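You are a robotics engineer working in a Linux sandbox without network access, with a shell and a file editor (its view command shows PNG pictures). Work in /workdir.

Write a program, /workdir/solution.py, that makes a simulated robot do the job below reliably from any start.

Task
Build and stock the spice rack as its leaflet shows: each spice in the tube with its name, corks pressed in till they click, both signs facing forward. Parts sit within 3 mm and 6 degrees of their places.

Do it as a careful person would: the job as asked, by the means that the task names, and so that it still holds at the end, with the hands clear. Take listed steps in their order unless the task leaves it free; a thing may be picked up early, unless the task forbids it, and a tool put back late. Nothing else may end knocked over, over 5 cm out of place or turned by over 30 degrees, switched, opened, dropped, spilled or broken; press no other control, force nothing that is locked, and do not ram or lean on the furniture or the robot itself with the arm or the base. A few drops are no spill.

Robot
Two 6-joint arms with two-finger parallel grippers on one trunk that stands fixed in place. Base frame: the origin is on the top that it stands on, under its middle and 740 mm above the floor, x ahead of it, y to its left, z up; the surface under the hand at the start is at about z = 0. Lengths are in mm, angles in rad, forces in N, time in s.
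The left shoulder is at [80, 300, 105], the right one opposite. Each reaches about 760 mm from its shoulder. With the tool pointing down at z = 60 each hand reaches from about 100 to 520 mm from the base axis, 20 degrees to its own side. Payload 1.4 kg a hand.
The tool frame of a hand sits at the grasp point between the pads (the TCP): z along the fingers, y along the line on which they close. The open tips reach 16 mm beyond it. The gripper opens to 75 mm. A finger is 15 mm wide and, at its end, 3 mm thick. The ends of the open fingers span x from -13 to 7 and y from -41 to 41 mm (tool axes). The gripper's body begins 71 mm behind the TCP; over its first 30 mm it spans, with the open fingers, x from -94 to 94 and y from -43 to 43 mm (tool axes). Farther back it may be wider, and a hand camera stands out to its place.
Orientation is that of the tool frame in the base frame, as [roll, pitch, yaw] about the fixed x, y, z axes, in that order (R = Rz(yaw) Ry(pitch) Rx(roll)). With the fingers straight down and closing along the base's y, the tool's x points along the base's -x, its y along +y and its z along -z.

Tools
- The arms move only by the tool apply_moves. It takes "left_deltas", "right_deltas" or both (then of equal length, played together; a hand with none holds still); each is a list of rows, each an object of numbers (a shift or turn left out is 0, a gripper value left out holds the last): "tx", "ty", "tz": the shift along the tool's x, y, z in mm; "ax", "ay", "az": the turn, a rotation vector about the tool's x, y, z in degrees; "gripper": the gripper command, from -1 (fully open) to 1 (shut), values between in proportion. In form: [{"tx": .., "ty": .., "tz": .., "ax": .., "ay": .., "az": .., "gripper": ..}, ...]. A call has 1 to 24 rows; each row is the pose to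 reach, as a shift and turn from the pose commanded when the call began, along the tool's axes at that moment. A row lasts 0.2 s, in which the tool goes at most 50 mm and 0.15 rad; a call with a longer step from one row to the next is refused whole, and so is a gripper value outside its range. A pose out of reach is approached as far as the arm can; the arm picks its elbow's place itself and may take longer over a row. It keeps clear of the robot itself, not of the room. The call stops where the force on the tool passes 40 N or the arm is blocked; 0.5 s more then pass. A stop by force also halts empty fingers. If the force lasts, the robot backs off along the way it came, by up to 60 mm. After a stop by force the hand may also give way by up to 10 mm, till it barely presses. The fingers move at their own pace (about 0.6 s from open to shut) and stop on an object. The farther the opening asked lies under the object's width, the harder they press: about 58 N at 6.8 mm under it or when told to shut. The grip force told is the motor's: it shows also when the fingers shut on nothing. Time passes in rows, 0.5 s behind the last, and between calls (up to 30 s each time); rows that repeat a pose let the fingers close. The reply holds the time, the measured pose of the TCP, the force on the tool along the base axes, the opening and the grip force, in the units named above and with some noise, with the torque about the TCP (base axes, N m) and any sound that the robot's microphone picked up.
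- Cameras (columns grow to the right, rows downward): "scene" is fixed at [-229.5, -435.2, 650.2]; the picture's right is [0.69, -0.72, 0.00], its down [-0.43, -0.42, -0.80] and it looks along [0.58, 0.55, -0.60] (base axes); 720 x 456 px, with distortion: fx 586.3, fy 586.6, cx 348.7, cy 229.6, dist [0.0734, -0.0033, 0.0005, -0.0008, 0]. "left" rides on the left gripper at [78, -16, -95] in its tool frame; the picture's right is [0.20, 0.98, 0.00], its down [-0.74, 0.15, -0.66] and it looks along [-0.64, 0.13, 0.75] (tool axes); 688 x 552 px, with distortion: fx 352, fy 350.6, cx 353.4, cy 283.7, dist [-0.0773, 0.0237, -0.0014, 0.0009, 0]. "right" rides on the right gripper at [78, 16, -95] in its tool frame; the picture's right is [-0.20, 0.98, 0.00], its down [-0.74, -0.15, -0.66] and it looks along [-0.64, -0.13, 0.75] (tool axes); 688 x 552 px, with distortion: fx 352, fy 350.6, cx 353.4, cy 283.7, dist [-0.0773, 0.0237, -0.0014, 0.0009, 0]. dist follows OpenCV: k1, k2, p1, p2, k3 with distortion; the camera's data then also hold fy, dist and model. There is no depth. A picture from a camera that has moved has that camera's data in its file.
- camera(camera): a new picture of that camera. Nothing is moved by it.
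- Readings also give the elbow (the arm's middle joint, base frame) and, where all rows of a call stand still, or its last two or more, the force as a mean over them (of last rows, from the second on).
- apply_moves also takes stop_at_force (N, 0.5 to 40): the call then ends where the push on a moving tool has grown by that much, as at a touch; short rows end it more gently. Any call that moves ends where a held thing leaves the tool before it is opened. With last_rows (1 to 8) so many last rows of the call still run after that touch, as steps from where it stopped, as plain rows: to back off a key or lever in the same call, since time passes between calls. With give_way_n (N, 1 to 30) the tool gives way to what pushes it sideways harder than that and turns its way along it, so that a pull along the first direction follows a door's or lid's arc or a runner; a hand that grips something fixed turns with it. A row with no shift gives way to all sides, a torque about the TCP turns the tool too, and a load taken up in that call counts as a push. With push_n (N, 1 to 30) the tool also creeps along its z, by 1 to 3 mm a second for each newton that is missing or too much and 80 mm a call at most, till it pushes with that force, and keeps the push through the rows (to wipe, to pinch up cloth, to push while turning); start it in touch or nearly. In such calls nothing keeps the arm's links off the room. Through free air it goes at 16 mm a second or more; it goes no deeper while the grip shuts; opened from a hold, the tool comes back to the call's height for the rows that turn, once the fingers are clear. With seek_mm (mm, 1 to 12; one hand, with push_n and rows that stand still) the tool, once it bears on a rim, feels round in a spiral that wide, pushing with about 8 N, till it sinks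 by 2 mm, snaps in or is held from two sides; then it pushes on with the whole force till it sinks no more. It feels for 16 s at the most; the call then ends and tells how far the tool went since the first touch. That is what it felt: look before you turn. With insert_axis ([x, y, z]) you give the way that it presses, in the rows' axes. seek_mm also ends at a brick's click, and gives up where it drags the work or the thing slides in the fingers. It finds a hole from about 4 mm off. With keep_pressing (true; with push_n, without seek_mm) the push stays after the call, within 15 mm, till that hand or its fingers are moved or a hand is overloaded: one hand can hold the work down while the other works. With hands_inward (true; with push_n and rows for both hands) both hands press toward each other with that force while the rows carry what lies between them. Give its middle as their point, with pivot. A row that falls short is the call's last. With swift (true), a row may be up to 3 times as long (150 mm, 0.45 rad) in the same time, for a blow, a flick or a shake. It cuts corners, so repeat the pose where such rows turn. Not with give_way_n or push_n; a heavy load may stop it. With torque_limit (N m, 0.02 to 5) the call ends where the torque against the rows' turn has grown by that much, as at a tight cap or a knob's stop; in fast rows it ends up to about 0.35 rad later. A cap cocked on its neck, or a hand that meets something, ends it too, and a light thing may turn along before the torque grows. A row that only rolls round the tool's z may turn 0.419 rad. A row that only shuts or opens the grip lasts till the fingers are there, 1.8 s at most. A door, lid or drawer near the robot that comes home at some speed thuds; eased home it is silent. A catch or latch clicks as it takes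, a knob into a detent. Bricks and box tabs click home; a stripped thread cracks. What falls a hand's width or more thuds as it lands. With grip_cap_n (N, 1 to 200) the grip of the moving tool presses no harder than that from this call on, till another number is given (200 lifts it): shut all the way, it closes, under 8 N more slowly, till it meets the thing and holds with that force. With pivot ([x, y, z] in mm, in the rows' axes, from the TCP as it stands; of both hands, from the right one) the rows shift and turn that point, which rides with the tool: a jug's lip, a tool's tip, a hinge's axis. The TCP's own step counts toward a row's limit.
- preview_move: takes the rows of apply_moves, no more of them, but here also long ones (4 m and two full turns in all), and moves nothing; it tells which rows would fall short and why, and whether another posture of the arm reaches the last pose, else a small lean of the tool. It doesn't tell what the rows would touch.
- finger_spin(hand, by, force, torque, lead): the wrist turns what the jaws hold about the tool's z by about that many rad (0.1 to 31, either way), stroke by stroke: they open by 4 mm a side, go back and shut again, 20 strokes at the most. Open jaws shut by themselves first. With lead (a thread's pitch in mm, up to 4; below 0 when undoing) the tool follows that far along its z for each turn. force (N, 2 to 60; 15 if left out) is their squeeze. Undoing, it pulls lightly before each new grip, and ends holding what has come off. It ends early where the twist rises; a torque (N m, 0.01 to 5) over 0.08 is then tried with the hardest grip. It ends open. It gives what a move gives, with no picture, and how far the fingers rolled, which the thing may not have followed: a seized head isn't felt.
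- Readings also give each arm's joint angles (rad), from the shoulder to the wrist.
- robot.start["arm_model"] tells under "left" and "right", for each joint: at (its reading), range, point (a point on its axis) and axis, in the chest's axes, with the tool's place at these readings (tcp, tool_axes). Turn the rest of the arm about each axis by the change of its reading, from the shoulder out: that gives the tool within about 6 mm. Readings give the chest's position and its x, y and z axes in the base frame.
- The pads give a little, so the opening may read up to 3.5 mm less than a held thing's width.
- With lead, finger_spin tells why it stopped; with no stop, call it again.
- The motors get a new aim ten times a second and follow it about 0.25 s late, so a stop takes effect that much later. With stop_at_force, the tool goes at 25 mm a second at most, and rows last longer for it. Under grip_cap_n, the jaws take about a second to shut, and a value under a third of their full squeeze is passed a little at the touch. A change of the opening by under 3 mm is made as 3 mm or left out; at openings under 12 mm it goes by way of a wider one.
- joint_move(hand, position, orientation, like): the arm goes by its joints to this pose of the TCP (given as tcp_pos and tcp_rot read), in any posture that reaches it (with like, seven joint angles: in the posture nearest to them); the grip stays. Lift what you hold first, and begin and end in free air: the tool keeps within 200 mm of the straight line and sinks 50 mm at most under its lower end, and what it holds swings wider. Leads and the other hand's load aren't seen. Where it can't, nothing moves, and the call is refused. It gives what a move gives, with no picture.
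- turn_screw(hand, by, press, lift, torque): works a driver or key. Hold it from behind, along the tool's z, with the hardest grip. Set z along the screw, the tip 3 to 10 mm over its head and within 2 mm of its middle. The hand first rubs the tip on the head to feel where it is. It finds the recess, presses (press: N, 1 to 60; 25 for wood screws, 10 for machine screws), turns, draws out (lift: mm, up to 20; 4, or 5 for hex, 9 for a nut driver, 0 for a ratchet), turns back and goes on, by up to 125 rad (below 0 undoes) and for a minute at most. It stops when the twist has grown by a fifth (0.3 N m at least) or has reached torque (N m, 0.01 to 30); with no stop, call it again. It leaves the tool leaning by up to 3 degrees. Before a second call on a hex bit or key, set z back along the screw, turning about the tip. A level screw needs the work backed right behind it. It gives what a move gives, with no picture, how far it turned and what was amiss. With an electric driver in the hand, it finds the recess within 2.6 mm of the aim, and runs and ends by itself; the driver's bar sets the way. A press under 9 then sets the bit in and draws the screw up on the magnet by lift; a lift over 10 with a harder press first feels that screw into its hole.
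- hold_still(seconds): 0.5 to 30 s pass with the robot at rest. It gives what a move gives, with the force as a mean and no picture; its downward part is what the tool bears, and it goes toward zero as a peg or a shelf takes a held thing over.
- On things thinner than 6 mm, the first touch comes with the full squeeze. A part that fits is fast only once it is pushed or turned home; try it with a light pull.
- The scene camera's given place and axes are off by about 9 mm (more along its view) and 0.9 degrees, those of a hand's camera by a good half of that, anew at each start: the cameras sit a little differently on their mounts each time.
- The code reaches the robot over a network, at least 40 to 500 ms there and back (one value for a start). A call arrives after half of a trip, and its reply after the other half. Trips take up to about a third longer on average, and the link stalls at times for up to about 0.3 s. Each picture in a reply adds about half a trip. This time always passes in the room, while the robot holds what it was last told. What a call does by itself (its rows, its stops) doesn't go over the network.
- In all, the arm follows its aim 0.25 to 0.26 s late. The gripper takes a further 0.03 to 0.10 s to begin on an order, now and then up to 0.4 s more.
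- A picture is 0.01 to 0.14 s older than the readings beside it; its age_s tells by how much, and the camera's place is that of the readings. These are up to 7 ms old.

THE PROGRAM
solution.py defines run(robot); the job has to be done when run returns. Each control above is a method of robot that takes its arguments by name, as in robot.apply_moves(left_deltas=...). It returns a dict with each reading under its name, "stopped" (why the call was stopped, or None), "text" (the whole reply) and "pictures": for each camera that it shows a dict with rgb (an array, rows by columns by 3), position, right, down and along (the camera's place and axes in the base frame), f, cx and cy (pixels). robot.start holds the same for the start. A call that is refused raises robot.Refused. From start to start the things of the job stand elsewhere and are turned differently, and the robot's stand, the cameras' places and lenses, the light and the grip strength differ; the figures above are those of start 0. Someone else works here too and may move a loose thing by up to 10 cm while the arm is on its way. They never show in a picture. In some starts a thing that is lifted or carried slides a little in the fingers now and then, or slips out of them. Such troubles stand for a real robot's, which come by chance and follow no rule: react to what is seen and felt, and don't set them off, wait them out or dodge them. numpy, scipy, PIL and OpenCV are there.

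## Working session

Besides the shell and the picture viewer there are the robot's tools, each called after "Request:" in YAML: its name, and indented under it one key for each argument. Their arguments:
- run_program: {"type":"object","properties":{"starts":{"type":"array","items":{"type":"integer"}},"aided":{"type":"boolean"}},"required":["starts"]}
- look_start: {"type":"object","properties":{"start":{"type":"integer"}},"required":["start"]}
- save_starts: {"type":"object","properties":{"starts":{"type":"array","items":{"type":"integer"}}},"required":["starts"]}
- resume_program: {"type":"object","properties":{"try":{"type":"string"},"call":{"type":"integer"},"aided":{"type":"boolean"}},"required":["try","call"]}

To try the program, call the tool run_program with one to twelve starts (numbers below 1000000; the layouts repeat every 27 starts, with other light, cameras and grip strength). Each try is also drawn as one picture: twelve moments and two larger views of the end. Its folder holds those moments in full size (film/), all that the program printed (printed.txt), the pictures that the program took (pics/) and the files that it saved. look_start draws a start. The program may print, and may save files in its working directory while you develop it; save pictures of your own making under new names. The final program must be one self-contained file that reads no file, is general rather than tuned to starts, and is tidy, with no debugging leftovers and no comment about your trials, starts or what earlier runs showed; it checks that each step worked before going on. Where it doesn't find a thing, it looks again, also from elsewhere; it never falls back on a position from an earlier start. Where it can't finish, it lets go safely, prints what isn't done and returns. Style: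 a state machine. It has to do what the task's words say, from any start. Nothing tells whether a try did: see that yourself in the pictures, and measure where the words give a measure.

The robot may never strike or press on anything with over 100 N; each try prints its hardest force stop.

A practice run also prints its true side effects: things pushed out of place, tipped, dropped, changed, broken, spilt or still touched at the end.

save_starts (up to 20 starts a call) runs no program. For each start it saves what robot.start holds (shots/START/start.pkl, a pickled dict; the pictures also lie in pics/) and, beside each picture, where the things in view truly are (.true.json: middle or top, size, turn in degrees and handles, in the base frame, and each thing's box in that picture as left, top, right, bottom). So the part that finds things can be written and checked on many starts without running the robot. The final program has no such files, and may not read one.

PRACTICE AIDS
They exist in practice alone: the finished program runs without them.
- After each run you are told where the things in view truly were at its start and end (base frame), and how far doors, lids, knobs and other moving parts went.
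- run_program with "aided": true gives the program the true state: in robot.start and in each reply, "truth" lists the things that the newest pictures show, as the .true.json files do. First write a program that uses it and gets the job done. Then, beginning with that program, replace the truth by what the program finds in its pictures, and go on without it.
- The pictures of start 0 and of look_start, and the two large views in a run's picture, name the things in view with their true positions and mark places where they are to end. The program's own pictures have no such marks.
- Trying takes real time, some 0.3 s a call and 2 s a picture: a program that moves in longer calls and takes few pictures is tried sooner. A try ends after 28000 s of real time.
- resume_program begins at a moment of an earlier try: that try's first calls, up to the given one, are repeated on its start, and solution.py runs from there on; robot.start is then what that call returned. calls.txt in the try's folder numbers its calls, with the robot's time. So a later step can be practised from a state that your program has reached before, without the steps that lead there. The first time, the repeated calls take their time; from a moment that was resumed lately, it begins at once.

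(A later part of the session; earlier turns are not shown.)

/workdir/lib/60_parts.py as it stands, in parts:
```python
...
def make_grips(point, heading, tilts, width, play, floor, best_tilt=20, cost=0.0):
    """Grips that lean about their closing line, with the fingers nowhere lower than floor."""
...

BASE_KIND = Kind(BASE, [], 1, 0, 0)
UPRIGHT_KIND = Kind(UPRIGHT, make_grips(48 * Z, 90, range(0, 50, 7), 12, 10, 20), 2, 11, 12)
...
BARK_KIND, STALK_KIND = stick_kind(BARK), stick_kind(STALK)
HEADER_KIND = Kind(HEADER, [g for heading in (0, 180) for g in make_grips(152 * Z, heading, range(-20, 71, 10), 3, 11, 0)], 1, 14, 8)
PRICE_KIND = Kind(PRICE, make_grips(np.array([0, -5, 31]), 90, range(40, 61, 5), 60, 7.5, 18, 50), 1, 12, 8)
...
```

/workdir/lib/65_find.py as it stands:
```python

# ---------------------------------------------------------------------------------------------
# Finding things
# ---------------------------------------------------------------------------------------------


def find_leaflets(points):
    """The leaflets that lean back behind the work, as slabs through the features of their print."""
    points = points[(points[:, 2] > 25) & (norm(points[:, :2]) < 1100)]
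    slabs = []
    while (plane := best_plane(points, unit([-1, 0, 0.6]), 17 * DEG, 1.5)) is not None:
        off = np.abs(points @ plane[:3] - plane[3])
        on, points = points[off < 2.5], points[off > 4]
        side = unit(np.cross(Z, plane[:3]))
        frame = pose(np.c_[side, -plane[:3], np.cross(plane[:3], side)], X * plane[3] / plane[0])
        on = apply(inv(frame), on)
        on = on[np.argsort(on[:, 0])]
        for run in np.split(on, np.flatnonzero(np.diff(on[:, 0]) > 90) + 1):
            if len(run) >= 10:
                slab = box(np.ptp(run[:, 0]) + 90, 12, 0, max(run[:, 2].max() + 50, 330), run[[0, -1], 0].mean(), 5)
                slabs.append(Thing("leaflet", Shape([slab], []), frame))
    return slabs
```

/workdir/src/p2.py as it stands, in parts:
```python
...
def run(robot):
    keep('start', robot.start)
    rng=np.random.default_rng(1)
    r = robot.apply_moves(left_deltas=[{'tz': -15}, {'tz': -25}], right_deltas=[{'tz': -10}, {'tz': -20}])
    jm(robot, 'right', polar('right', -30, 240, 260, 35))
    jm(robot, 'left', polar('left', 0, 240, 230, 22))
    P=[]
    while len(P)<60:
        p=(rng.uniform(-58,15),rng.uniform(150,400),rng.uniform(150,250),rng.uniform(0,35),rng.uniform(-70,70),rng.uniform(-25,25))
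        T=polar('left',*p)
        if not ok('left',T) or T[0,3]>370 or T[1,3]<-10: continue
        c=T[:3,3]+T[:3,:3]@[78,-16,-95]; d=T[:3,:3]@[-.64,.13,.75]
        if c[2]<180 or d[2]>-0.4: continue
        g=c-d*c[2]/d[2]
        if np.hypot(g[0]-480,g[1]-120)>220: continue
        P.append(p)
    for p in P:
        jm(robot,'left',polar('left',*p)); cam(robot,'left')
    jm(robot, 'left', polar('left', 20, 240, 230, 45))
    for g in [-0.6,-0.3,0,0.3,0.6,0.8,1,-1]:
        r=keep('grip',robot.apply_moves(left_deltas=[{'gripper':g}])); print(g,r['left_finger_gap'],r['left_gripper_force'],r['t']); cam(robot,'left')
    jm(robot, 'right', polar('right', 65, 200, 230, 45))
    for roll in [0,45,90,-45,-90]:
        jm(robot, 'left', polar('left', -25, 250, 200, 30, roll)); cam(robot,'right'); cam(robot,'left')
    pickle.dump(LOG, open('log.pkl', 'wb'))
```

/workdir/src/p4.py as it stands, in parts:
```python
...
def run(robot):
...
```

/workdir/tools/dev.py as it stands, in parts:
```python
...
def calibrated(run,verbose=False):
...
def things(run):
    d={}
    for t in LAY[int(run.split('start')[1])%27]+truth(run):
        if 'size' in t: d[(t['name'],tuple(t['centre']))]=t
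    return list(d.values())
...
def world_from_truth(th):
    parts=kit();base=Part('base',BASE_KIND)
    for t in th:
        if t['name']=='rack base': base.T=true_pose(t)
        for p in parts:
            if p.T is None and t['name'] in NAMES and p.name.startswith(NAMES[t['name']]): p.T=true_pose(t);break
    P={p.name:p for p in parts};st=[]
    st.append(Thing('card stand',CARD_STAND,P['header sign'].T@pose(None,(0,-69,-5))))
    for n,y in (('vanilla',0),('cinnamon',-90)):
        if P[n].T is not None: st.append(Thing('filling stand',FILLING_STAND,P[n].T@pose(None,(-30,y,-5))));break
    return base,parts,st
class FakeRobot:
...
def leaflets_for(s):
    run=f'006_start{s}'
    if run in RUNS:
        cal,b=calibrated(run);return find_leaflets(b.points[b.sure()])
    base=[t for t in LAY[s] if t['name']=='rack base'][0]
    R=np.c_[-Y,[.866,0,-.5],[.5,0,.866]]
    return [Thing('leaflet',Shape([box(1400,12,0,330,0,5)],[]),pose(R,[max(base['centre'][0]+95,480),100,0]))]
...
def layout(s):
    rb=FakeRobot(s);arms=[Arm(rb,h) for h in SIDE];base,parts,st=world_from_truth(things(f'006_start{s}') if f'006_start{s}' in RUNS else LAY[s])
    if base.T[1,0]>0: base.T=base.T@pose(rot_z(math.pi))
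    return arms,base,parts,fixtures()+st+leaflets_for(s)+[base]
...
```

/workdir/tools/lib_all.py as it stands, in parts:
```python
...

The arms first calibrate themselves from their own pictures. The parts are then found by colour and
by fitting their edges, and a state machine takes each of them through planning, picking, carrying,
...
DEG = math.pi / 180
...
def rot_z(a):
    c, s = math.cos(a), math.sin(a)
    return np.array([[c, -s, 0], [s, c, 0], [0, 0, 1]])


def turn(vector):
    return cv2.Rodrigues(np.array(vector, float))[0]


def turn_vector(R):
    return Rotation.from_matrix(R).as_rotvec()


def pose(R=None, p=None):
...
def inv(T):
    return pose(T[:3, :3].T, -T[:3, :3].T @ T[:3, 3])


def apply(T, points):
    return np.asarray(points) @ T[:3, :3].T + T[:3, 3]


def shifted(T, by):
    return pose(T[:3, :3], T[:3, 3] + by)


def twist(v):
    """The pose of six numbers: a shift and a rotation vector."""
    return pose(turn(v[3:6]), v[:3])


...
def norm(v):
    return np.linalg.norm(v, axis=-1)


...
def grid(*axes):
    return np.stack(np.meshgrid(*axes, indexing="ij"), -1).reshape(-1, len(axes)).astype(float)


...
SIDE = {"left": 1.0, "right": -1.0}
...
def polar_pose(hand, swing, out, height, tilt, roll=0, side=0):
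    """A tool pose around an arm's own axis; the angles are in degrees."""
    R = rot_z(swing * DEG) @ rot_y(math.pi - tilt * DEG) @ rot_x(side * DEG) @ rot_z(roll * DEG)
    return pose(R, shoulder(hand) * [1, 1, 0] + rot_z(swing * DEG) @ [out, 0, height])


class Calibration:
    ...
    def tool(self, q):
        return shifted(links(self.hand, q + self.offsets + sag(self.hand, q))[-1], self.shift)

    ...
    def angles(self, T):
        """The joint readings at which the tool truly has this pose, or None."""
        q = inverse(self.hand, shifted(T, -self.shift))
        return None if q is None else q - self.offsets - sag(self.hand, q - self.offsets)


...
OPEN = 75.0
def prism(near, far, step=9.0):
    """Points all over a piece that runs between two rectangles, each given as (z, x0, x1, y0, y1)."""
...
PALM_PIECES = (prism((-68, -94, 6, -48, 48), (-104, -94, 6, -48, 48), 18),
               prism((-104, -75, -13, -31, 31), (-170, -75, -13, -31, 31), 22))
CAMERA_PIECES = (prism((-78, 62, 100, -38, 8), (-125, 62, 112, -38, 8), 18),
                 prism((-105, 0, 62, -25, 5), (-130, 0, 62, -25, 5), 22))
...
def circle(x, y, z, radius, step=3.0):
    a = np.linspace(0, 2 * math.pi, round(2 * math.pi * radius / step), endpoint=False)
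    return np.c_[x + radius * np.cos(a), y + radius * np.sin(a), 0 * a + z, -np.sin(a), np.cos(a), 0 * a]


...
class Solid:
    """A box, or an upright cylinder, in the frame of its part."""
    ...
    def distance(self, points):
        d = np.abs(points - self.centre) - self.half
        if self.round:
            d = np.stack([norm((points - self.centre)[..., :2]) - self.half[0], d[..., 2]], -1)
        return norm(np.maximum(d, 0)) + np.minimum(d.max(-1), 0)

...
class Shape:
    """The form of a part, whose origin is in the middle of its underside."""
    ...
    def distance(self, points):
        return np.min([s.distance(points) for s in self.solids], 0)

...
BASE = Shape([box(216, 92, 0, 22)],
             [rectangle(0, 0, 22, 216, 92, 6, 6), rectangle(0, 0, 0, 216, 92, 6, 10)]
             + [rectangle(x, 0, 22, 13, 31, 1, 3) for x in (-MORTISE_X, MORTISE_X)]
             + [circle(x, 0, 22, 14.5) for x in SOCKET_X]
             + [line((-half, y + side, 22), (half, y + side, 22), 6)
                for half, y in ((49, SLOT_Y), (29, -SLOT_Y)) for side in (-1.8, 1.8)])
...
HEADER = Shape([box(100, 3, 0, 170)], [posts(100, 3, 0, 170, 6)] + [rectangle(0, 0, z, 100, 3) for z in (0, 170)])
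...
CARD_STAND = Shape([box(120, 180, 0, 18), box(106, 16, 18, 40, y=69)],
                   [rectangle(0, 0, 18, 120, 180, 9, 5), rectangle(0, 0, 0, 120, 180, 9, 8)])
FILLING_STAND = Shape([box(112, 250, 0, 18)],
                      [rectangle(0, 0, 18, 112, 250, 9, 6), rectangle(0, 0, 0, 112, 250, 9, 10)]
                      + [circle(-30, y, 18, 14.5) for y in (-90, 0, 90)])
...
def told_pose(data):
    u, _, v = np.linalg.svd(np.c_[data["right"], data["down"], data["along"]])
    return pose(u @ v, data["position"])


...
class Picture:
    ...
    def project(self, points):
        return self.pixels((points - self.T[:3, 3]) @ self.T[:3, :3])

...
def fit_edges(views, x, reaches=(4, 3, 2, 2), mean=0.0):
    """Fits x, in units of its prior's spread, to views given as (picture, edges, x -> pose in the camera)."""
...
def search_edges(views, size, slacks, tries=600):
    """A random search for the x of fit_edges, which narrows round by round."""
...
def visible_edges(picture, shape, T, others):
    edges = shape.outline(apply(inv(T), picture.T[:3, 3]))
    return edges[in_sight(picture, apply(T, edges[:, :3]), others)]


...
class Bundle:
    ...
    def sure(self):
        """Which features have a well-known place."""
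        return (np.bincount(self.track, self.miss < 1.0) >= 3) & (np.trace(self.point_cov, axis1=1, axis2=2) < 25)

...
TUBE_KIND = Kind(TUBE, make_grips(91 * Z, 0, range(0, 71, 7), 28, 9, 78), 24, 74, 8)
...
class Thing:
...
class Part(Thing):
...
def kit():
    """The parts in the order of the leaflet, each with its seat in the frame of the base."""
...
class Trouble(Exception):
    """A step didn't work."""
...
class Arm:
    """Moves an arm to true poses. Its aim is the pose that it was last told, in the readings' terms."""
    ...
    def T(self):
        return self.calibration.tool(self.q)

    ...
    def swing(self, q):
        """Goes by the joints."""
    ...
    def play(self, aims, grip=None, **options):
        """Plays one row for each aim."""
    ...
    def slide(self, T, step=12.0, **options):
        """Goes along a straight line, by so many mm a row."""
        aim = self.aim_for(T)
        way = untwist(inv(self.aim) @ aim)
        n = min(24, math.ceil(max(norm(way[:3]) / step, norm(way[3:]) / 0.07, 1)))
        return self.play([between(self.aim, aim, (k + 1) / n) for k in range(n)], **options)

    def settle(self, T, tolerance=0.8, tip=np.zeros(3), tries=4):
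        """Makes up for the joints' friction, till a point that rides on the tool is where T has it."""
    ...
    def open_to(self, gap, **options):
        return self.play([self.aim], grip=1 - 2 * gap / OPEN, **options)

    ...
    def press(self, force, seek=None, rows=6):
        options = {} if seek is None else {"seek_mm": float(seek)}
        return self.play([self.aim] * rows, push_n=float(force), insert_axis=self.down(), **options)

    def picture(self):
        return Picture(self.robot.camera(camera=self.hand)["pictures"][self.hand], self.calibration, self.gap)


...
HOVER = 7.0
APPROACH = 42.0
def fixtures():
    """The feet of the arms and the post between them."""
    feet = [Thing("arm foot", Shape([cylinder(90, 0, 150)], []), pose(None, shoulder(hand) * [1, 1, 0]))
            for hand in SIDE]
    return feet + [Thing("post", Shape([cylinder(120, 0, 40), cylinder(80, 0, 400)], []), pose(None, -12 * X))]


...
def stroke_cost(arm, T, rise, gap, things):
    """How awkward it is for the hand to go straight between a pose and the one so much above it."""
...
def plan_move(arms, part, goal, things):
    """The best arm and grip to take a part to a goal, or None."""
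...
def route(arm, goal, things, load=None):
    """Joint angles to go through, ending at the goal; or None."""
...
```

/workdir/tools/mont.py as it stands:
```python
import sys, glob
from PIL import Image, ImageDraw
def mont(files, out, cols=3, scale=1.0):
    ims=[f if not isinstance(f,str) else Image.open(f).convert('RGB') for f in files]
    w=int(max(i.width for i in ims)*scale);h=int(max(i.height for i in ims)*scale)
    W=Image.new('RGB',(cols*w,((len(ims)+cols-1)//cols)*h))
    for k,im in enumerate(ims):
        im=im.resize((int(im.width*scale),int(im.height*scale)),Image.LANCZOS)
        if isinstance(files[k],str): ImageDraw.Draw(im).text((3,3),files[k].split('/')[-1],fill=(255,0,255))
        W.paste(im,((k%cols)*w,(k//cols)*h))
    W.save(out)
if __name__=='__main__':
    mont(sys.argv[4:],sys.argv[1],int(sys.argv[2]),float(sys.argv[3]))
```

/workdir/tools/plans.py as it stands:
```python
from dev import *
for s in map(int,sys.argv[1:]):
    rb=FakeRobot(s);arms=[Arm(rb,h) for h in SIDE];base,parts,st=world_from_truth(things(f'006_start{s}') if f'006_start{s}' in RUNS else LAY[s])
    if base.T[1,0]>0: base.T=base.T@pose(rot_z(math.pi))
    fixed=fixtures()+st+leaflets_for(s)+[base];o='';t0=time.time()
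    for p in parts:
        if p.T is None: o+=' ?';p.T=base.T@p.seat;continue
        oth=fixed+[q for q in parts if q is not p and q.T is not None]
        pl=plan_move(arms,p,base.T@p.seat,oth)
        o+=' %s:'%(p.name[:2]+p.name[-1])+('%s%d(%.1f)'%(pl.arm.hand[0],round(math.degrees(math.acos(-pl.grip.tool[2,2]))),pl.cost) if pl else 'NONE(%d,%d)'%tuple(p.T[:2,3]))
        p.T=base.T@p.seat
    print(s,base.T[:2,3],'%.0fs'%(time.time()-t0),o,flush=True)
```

```bash
cd /workdir && python - <<'E'
p='/workdir/lib/65_find.py';s=open(p).read()
s=s.replace('''def find_leaflets(points):''','''def find_leaflets(points, known):''')
s=s.replace('''    slabs = []
''','''    for thing in known:
        points = points[thing.shape.distance(apply(inv(thing.T), points)) > 15]
    slabs = []
''').replace("if len(run) >= 10:","if len(run) >= 15 and np.ptp(run[:, 2]) > 60:")
open(p,'w').write(s)
p='/workdir/tools/dev.py';s=open(p).read()
s=s.replace("return find_leaflets(b.points[b.sure()])","base,parts,st=world_from_truth(things(run));return find_leaflets(b.points[b.sure()],[t for t in [base]+parts+st if t.T is not None])")
open(p,'w').write(s)
p='/workdir/lib/60_parts.py';s=open(p).read()
s=s.replace('''BASE_KIND =''','''def header_grips():
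    """Grips by the faces, from above or from a side, each with the fingers as far in as the palm allows."""
    grips = []
    for heading, tilt in itertools.product((0, 180), range(-60, 101, 10)):
        spots = grid([-30, -15, 0, 15, 30], [0], range(95, 165, 5))
        found = [(abs(p[0]), p[2], make_grips(p, heading, [tilt], 3, 9, 0, 0, abs(p[0]) / 15)[0]) for p in spots]
        palm = np.vstack(PALM_PIECES + CAMERA_PIECES + (prism((-66, -94, 6, 0, 0), (-67, -94, 6, 0, 0), 4),))
        found = [f for f in found if HEADER.distance(apply(f[2].tool, palm) * [1, 0, 1]).min() > 10]
        for off in (0, 15, 30):
            grips += [min((f for f in found if f[0] == off), key=lambda f: f[1])[2]] if any(f[0] == off for f in found) else []
    return grips


BASE_KIND =''')
s=s.replace("[g for heading in (0, 180) for g in make_grips(152 * Z, heading, range(-20, 71, 10), 3, 11, 0)]","header_grips()")
open(p,'w').write(s)
E
cat > /tmp/a.py <<'E'
from dev import *
for s in (0,1,2,3,6,9,11,13,16,19,21,23):
    print(s,[(l.T[0,3].round(),round(math.degrees(math.asin(l.T[0,2]))),apply(l.T,l.shape.cloud)[:,1].min().round(),apply(l.T,l.shape.cloud)[:,1].max().round()) for l in leaflets_for(s)].__repr__().replace('np.float64',''))
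print(len(HEADER_KIND.grips))
def lab(g):
    z=g.tool[:3,2];return '%s%d@%d,%d'%('A' if g.tool[1,1]>0 else 'B',round(math.degrees(math.atan2(z[0],-z[2]))),g.tool[0,3],g.tool[2,3])
for s in range(27):
    arms,base,parts,fixed=layout(s);p=parts[-2]
    for q in parts[:-2]: q.T=base.T@q.seat
    oth=fixed+[q for q in parts if q is not p and q.T is not None];o=''
    for a in arms:
        A=[stroke_cost(a,p.T@g.tool,42,g.opening,oth) for g in p.kind.grips];B=[stroke_cost(a,base.T@p.seat@g.tool,21,13,oth) for g in p.kind.grips]
        tot=np.array(A)+B+[g.cost for g in p.kind.grips]
        o+=' | %s pick %d place %d both %d '%(a.hand,np.isfinite(A).sum(),np.isfinite(B).sum(),np.isfinite(tot).sum())+(lab(p.kind.grips[tot.argmin()])+' %.1f'%tot.min() if np.isfinite(tot).any() else '')
    print(s,p.T[:2,3].round(),base.T[:2,3].round(),o)
E
tools/py /tmp/a.py
```

```text
0 [((507.0), 30, (-80.0), (383.0))]
1 [((485.0), 30, (-40.0), (431.0)), ((502.0), 30, (-426.0), (-166.0))]
2 [((537.0), 30, (-21.0), (476.0)), ((501.0), 30, (-430.0), (-167.0))]
3 [((506.0), 30, (410.0), (668.0)), ((506.0), 30, (-408.0), (33.0)), ((527.0), 31, (216.0), (575.0))]
6 [((503.0), 31, (351.0), (712.0)), ((503.0), 31, (-408.0), (34.0)), ((532.0), 30, (248.0), (524.0))]
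9 [((504.0), 30, (14.0), (367.0)), ((504.0), 30, (-384.0), (-60.0)), ((497.0), 30, (263.0), (500.0))]
11 [((504.0), 30, (-409.0), (-60.0)), ((537.0), 30, (52.0), (531.0))]
13 [((500.0), 30, (-143.0), (348.0))]
16 [((452.0), 31, (-384.0), (91.0)), ((435.0), 31, (331.0), (719.0))]
19 [((489.0), 30, (-79.0), (407.0)), ((489.0), 30, (-405.0), (-264.0))]
21 [((517.0), 30, (-57.0), (384.0))]
23 [((504.0), 31, (-399.0), (41.0)), ((473.0), 30, (336.0), (731.0))]
102
0 [ 416. -133.] [405.  62.]  | left pick 0 place 15 both 0  | right pick 24 place 11 both 9 A-40@0,142 4.7
1 [438. -22.] [396. 180.]  | left pick 4 place 32 both 4 A40@-2,135 3.1 | right pick 25 place 2 both 2 B-70@2,138 8.3
2 [450. -24.] [398. 189.]  | left pick 4 place 32 both 4 A40@-2,135 2.8 | right pick 30 place 1 both 1 B-70@2,138 9.8
3 [451. 165.] [383. 358.]  | left pick 24 place 33 both 0  | right pick 10 place 0 both 0 
4 [ 451. -135.] [417.  84.]  | left pick 0 place 25 both 0  | right pick 32 place 5 both 5 B-60@2,144 2.8
5 [451. 165.] [338. 380.]  | left pick 25 place 35 both 0  | right pick 10 place 0 both 0 
6 [448. 174.] [376. 388.]  | left pick 15 place 32 both 0  | right pick 10 place 0 both 0 
7 [ 425. -145.] [371.  58.]  | left pick 0 place 25 both 0  | right pick 21 place 10 both 5 B-40@17,125 5.3
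8 [ 352. -135.] [407.  84.]  | left pick 14 place 18 both 9 A60@-2,144 2.9 | right pick 44 place 9 both 9 B-50@2,139 2.7
9 [451.  65.] [369. 267.]  | left pick 32 place 32 both 0  | right pick 13 place 3 both 3 B-60@2,144 3.1
10 [392. -10.] [398. 195.]  | left pick 6 place 15 both 0  | right pick 29 place 4 both 4 B-60@2,144 2.8
11 [435.  67.] [415. 267.]  | left pick 13 place 0 both 0  | right pick 14 place 0 both 0 
12 [ 399. -145.] [384.  72.]  | left pick 0 place 26 both 0  | right pick 41 place 10 both 10 B-40@2,135 2.7
13 [ 413. -136.] [353.  95.]  | left pick 2 place 32 both 2 A50@-2,139 3.4 | right pick 37 place 10 both 10 B-50@2,139 2.9
14 [451.  65.] [388. 279.]  | left pick 24 place 15 both 0  | right pick 13 place 0 both 0 
15 [ 451. -135.] [370.  62.]  | left pick 8 place 27 both 3 A60@-2,144 2.7 | right pick 32 place 10 both 10 B-60@2,144 2.8
16 [401. 215.] [358. 416.]  | left pick 20 place 35 both 0  | right pick 10 place 0 both 0 
17 [ 413. -125.] [394.  94.]  | left pick 1 place 26 both 1 A50@-2,139 6.1 | right pick 39 place 9 both 9 B-50@2,139 2.7
18 [442. 153.] [393. 361.]  | left pick 8 place 28 both 0  | right pick 11 place 0 both 0 
19 [ 396. -131.] [387.  83.]  | left pick 1 place 26 both 1 A50@-2,139 6.2 | right pick 41 place 10 both 10 B-40@2,135 2.6
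20 [435.  69.] [377. 279.]  | left pick 24 place 25 both 6 B30@0,137 4.1 | right pick 16 place 0 both 0 
21 [ 445. -144.] [370.  64.]  | left pick 10 place 26 both 3 A60@-2,144 2.8 | right pick 33 place 12 both 11 B-60@2,144 2.7
22 [ 430. -107.] [400. 137.]  | left pick 3 place 31 both 3 A50@-2,139 3.4 | right pick 38 place 4 both 4 B-60@2,144 2.7
23 [431. 146.] [398. 364.]  | left pick 1 place 28 both 0  | right pick 13 place 0 both 0 
24 [ 451. -135.] [383.  80.]  | left pick 1 place 17 both 1 A60@-2,144 6.7 | right pick 32 place 11 both 11 B-60@2,144 2.8
25 [ 451. -135.] [403.  73.]  | left pick 0 place 24 both 0  | right pick 32 place 9 both 9 B-60@2,144 2.8
26 [ 389. -108.] [393.  93.]  | left pick 8 place 16 both 6 A40@-2,135 4.4 | right pick 16 place 10 both 1 B-30@32,115 6.6
```

```bash
cd /workdir
cat >> lib/40_vision.py <<'E'

def locate(pictures, shape, T, spread, others, slacks=(), frame=None):
    """Refines a pose, whose six spreads apply in its own frame or in the given one. Returns it with its fit."""
    frame = T if frame is None else frame
    rest = inv(frame) @ T

    def at(x):
        return frame @ twist(x * spread) @ rest

    def views(x):
        return [(p, visible_edges(p, shape, at(x), others), lambda x, into=inv(p.T): into @ at(x)) for p in pictures]

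    x = search_edges(views(np.zeros(6)), 6, slacks, 300) if slacks else np.zeros(6)
    fit = fit_edges(views(fit_edges(views(x), x, (5, 3)).x), x, (4, 3, 2, 2))
    return at(fit.x), fit

E
cat > src/e1.py <<'E'
import pickle, base64, time
LOG=[]
class Rec:
    def __init__(s,r): s.r=r; s.start=r.start; s.Refused=r.Refused
    def __getattr__(s,n):
        def f(**k):
            o=getattr(s.r,n)(**k); LOG.append((n,k,o)); return o
        return f
def P(*a): print(*[np.round(x,1) if isinstance(x,(np.ndarray,float,np.floating)) else x for x in a])
def err(T,G): return np.r_[T[:3,3]-G[:3,3],np.degrees(turn_vector(T[:3,:3]@G[:3,:3].T))]
def tail(r): return r['stopped'], [l for l in r['text'].split('\n') if not l.startswith(('left_','right_','chest','t:'))]
def travel(arm,T,things,load=None):
    way=route(arm,arm.calibration.angles(T),things,load)
    if way is None: raise Trouble('no route')
    for q in way:
        r=arm.swing(q)
        if r['stopped']: P('swing',tail(r))
SHOTS=[]
def shot(arm,tag,*sh):
    p=arm.picture();SHOTS.append((tag,p.rgb.copy()));return p
def mark(p,shape,T,others,col):
    for u,v in p.project(apply(T,visible_edges(p,shape,T,others)[:,:3])): cv2.circle(SHOTS[-1][1],(int(u*16),int(v*16)),10,col,-1,cv2.LINE_AA,4)
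def run(robot):
    robot=Rec(robot)
    try: job(robot)
    finally:
        pickle.dump(LOG,open('log.pkl','wb'))
        for i,(t,im) in enumerate(SHOTS): cv2.imwrite('s%02d_%s.png'%(i,t.replace(' ','')),im[...,::-1])
def job(robot):
    D=pickle.loads(base64.b64decode(DATA))
    key=min(D,key=lambda k:norm(D[k]['id']-robot.start['pictures']['scene']['position']));D=D[key]
    arms=[Arm(robot,h) for h in SIDE]
    for a in arms: a.calibration.__dict__.update(D[a.hand])
    parts=kit();base=Part('base',BASE_KIND);base.T=D['base']
    for p,T in zip(parts,D['parts']): p.T=T
    fixed=fixtures()+[Thing('card stand',CARD_STAND,D['stands'][0]),Thing('filling stand',FILLING_STAND,D['stands'][1])]+[Thing('leaflet',Shape([Solid(c,h,False)],[]),T) for c,h,T in D['leaf']]+[base]
    for a in arms:
        T=a.T;out=rot_z(a.q[0])@X
        a.slide(pose(turn(np.cross(out,Z)*20*DEG)@T[:3,:3],T[:3,3]+100*Z-40*out))
        a.swing(a.calibration.angles(polar_pose(a.hand,50*SIDE[a.hand],220,260,35)))
    last=None
    for part in parts:
        if part.name not in TODO: continue
        oth=fixed+[q for q in parts if q is not part]
        plan=plan_move(arms,part,base.T@part.seat,oth)
        if plan is None: P(part.name,'NO PLAN');continue
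        arm,g=plan.arm,plan.grip;P('==',part.name,arm.hand,round(math.degrees(math.acos(-g.tool[2,2]))),len(LOG))
        if last and last is not arm: travel(last,polar_pose(last.hand,50*SIDE[last.hand],220,260,35),oth+[part])
        last=arm;sym=inv(base.T@part.seat)@plan.goal
        arm.open_to(g.opening);travel(arm,shifted(plan.start@g.tool,APPROACH*Z),oth+[part])
        p=shot(arm,part.name+' pre')
        T,f=locate([p],part.shape,plan.start,np.array([3,3,.7,.7*DEG,.7*DEG,0 if part.shape.round else 1.5*DEG]),oth,(8,4));mark(p,part.shape,T,oth,(0,255,0))
        P('seen',round(f.support,2),f.count,err(T,plan.start))
        G=T@g.tool;arm.slide(shifted(G,APPROACH*Z));arm.slide(G,8);arm.settle(G,1.0);P('at grasp',err(arm.T,G))
        r=arm.open_to(0);r=arm.play([arm.aim]*2);held=inv(arm.T)@T;P('shut',arm.gap,r[arm.hand+'_gripper_force'],err(arm.T,G),arm.force)
        held[1,3]-=(held@inv(inv(g.tool)))[1,3]
        r=arm.slide(shifted(G,APPROACH*Z),6);P('lifted',arm.gap,tail(r),arm.force)
        p=shot(arm,part.name+' lift');tool=p.T@inv(arm.calibration.mount);hs=np.array([2.5,.6,2.5,.7*DEG,3*DEG,.7*DEG])
        T,f=locate([p],part.shape,tool@held,hs,[],(6,3),tool);mark(p,part.shape,T,[],(0,255,0));P('in hand',round(f.support,2),f.count,err(inv(tool)@T,held));held=inv(tool)@T
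        goal=base.T@part.seat@sym;hover=shifted(goal,(part.kind.entry+HOVER)*Z)
        travel(arm,hover@inv(held),oth,apply(held,part.shape.cloud))
        p=shot(arm,part.name+' hover');tool=p.T@inv(arm.calibration.mount)
        T,f=locate([p],part.shape,tool@held,hs,[],(6,3),tool);mark(p,part.shape,T,[],(0,255,0));P('in hand',round(f.support,2),f.count,err(inv(tool)@T,held));held=inv(tool)@T;part.T=T
        B,f=locate([p],BASE,base.T,np.array([2,2,1,.3*DEG,.3*DEG,.5*DEG]),parts,(6,3));mark(p,BASE,B,parts,(0,255,255));P('base',round(f.support,2),f.count,err(B,base.T))
        goal=B@part.seat@sym;hover=shifted(goal,(part.kind.entry+3)*Z)@inv(held)
        arm.slide(hover,4);n=len(LOG);arm.settle(hover,0.7,held[:3,3]);P('hover',len(LOG)-n,err(arm.T@held,goal),arm.force)
        if part.kind.push:
            if part.kind is TUBE_KIND:
                r=arm.slide(shifted(goal,18*Z)@inv(held),3,stop_at_force=10);P('down',err(arm.T@held,goal),tail(r),arm.force)
            t0=LOG[-1][2].get('t',0);r=arm.press(part.kind.push,5);P('seek',r['t']-t0,err(arm.T@held,goal),tail(r),arm.force)
            r=arm.press(part.kind.push);P('press',err(arm.T@held,goal),tail(r),arm.force)
        else:
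            r=arm.slide(goal@inv(held),5);P('down',err(arm.T@held,goal),tail(r))
        p=shot(arm,part.name+' seated');mark(p,part.shape,goal,[],(0,255,0))
        r=arm.open_to(min(OPEN,g.width+12));P('open',arm.gap,tail(r));part.T=base.T@part.seat
        arm.slide(shifted(arm.T,30*Z),6)
        p=shot(arm,part.name+' after');mark(p,part.shape,goal,[],(0,255,0))
E
cat > tools/mkexp.py <<'E'
from dev import *
import base64
D={}
for s in map(int,sys.argv[3:]):
    run=f'006_start{s}';cal,b=calibrated(run);arms,base,parts,fixed=layout(s)
    # truth in the calibrated frame
    T=base.T;sp=np.array([4,4,.1,.01*DEG,.01*DEG,1*DEG]);T2,f=locate(b.pictures,BASE,T,sp,[],(8,4));off=T2[:3,3]-T[:3,3]
    D[s]={'id':FakeRobot(s).start['pictures']['scene']['position'],'base':T2,'parts':[shifted(p.T,off) for p in parts],'stands':[shifted(t.T,off) for t in fixed if 'stand' in t.name],
      'leaf':[(t.shape.solids[0].centre,t.shape.solids[0].half,t.T) for t in fixed if t.name=='leaflet'],**{h:cal[h].__dict__ for h in SIDE}}
open('/workdir/solution.py','w').write(open('/workdir/tools/lib_all.py').read()+'\nDATA=%r\nTODO=%r\n'%(base64.b64encode(pickle.dumps(D)),sys.argv[2].split(','))+open(sys.argv[1]).read())
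E
tools/py tools/plans.py 2 13 21 & tools/py tools/plans.py 9 11 19; wait
```

```text
2 [398. 189.] 5s  up1:l28(2.3) up2:l28(1.3) ral:l7(2.7) ree:l21(3.9) ble:l21(3.8) gre:l21(4.9) cin:l21(4.6) vaa:l21(4.6) les:l21(4.8) co1:l14(2.8) co2:l35(3.8) co3:l14(3.1) hen:l40(3.8) prn:r50(6.9)
9 [369. 267.] 5s  up1:l28(1.0) up2:l28(0.9) ral:l0(4.0) ree:l21(4.1) ble:l21(3.7) gre:l28(4.0) cin:l21(4.6) vaa:l21(4.5) les:l21(4.6) co1:l14(2.9) co2:l14(2.8) co3:l14(2.9) hen:r60(3.6) prn:l50(6.7)
11 [415. 267.] 5s  up1:l28(0.9) up2:l28(1.9) ral:l7(3.1) ree:l28(4.1) ble:l21(3.9) gre:l21(3.9) cin:l21(4.6) vaa:l21(4.5) les:l21(4.6) co1:l14(2.9) co2:l14(2.8) co3:l14(3.1) hen:NONE(435,67) prn:l50(6.5)
13 [353.  95.] 6s  up1:l28(1.3) up2:r28(1.1) ral:l7(2.7) ree:l21(4.0) ble:l21(3.8) gre:r28(4.1) cin:l21(4.6) vaa:l21(4.6) les:l21(4.7) co1:l14(2.9) co2:l14(2.8) co3:l14(2.9) hen:r40(3.9) prn:r50(7.0)
19 [387.  83.] 6s  up1:l28(1.0) up2:r28(1.2) ral:l35(7.1) ree:l21(3.7) ble:l21(4.0) gre:l21(3.8) cin:l21(4.6) vaa:l21(4.6) les:l21(4.8) co1:l14(2.9) co2:l14(2.9) co3:r35(4.1) hen:r40(3.4) prn:l50(6.9)
21 [370.  64.] 6s  up1:l35(1.4) up2:r28(1.2) ral:l7(2.7) ree:l21(4.0) ble:l21(3.8) gre:r21(3.8) cin:l21(4.6) vaa:l21(4.6) les:l21(4.8) co1:l14(2.8) co2:l14(2.9) co3:r42(4.4) hen:r40(3.7) prn:l50(6.9)
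```

```bash
cd /workdir && ls -la . lib src tools && wc -l lib/*.py src/*.py tools/*.py
```

```text
.:
total 52
drwxr-xr-x 10 agent agent 4096 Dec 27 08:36 .
drwxr-xr-x 22 root  root  4096 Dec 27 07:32 ..
drwxr-xr-x  2 agent agent 4096 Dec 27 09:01 lib
drwxr-xr-x  2 agent agent 4096 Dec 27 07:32 pics
drwxr-xr-x 20 agent agent 4096 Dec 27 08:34 runs
drwxr-xr-x 29 agent agent 4096 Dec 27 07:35 shots
-rw-r--r--  1 agent agent 5341 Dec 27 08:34 solution.py
drwxr-xr-x  2 agent agent 4096 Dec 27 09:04 src
drwxr-xr-x  3 agent agent 4096 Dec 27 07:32 start0
drwxr-xr-x  2 agent agent 4096 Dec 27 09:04 tools
drwxr-xr-x  2 agent agent 4096 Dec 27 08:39 view

lib:
total 72
drwxr-xr-x  2 agent agent  4096 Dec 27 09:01 .
drwxr-xr-x 10 agent agent  4096 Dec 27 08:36 ..
-rw-r--r--  1 agent agent  6598 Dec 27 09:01 10_geometry.py
-rw-r--r--  1 agent agent  2382 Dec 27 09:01 20_hand.py
-rw-r--r--  1 agent agent  6402 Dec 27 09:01 30_shapes.py
-rw-r--r--  1 agent agent  9366 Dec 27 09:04 40_vision.py
-rw-r--r--  1 agent agent 10171 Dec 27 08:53 50_calibrate.py
-rw-r--r--  1 agent agent  3784 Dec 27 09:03 60_parts.py
-rw-r--r--  1 agent agent  1292 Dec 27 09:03 65_find.py
-rw-r--r--  1 agent agent  3904 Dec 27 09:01 70_arm.py
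-rw-r--r--  1 agent agent  6105 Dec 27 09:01 80_plan.py

src:
total 40
drwxr-xr-x  2 agent agent 4096 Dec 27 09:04 .
drwxr-xr-x 10 agent agent 4096 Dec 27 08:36 ..
-rw-r--r--  1 agent agent 5178 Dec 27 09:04 e1.py
-rw-r--r--  1 agent agent 2300 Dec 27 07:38 kin.py
-rw-r--r--  1 agent agent 1180 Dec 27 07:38 p1.py
-rw-r--r--  1 agent agent 1454 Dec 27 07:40 p2.py
-rw-r--r--  1 agent agent 2173 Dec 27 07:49 p3.py
-rw-r--r--  1 agent agent 2185 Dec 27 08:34 p4.py
-rw-r--r--  1 agent agent 1148 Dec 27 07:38 probe_head.py

tools:
total 132
drwxr-xr-x  2 agent agent  4096 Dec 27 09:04 .
drwxr-xr-x 10 agent agent  4096 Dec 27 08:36 ..
-rw-r--r--  1 agent agent  2365 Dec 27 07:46 align.py
-rwxr-xr-x  1 agent agent   114 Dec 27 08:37 build.sh
-rw-r--r--  1 agent agent   776 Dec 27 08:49 calcheck.py
-rw-r--r--  1 agent agent  2041 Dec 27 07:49 design.py
-rw-r--r--  1 agent agent  7891 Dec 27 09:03 dev.py
-rw-r--r--  1 agent agent  4465 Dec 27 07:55 fing.py
-rw-r--r--  1 agent agent  1918 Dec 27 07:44 fitk.py
-rw-r--r--  1 agent agent  2151 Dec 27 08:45 free.py
-rw-r--r--  1 agent agent   771 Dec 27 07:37 kin0.py
-rw-r--r--  1 agent agent   476 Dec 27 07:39 lg.py
-rw-r--r--  1 agent agent 50004 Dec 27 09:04 lib_all.py
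-rw-r--r--  1 agent agent   818 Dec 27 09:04 mkexp.py
-rw-r--r--  1 agent agent   697 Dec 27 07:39 mont.py
-rw-r--r--  1 agent agent   782 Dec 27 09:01 plans.py
-rwxr-xr-x  1 agent agent   159 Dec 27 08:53 py
-rw-r--r--  1 agent agent  4512 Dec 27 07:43 sfm.py
   207 lib/10_geometry.py
    52 lib/20_hand.py
   130 lib/30_shapes.py
   197 lib/40_vision.py
   192 lib/50_calibrate.py
    93 lib/60_parts.py
    25 lib/65_find.py
    94 lib/70_arm.py
   146 lib/80_plan.py
    77 src/e1.py
    82 src/kin.py
    21 src/p1.py
    28 src/p2.py
    26 src/p3.py
    37 src/p4.py
    26 src/probe_head.py
    35 tools/align.py
    14 tools/calcheck.py
    32 tools/design.py
   130 tools/dev.py
    61 tools/fing.py
    29 tools/fitk.py
    35 tools/free.py
    16 tools/kin0.py
    12 tools/lg.py
  1136 tools/lib_all.py
    10 tools/mkexp.py
    13 tools/mont.py
    12 tools/plans.py
    72 tools/sfm.py
  3040 total
```

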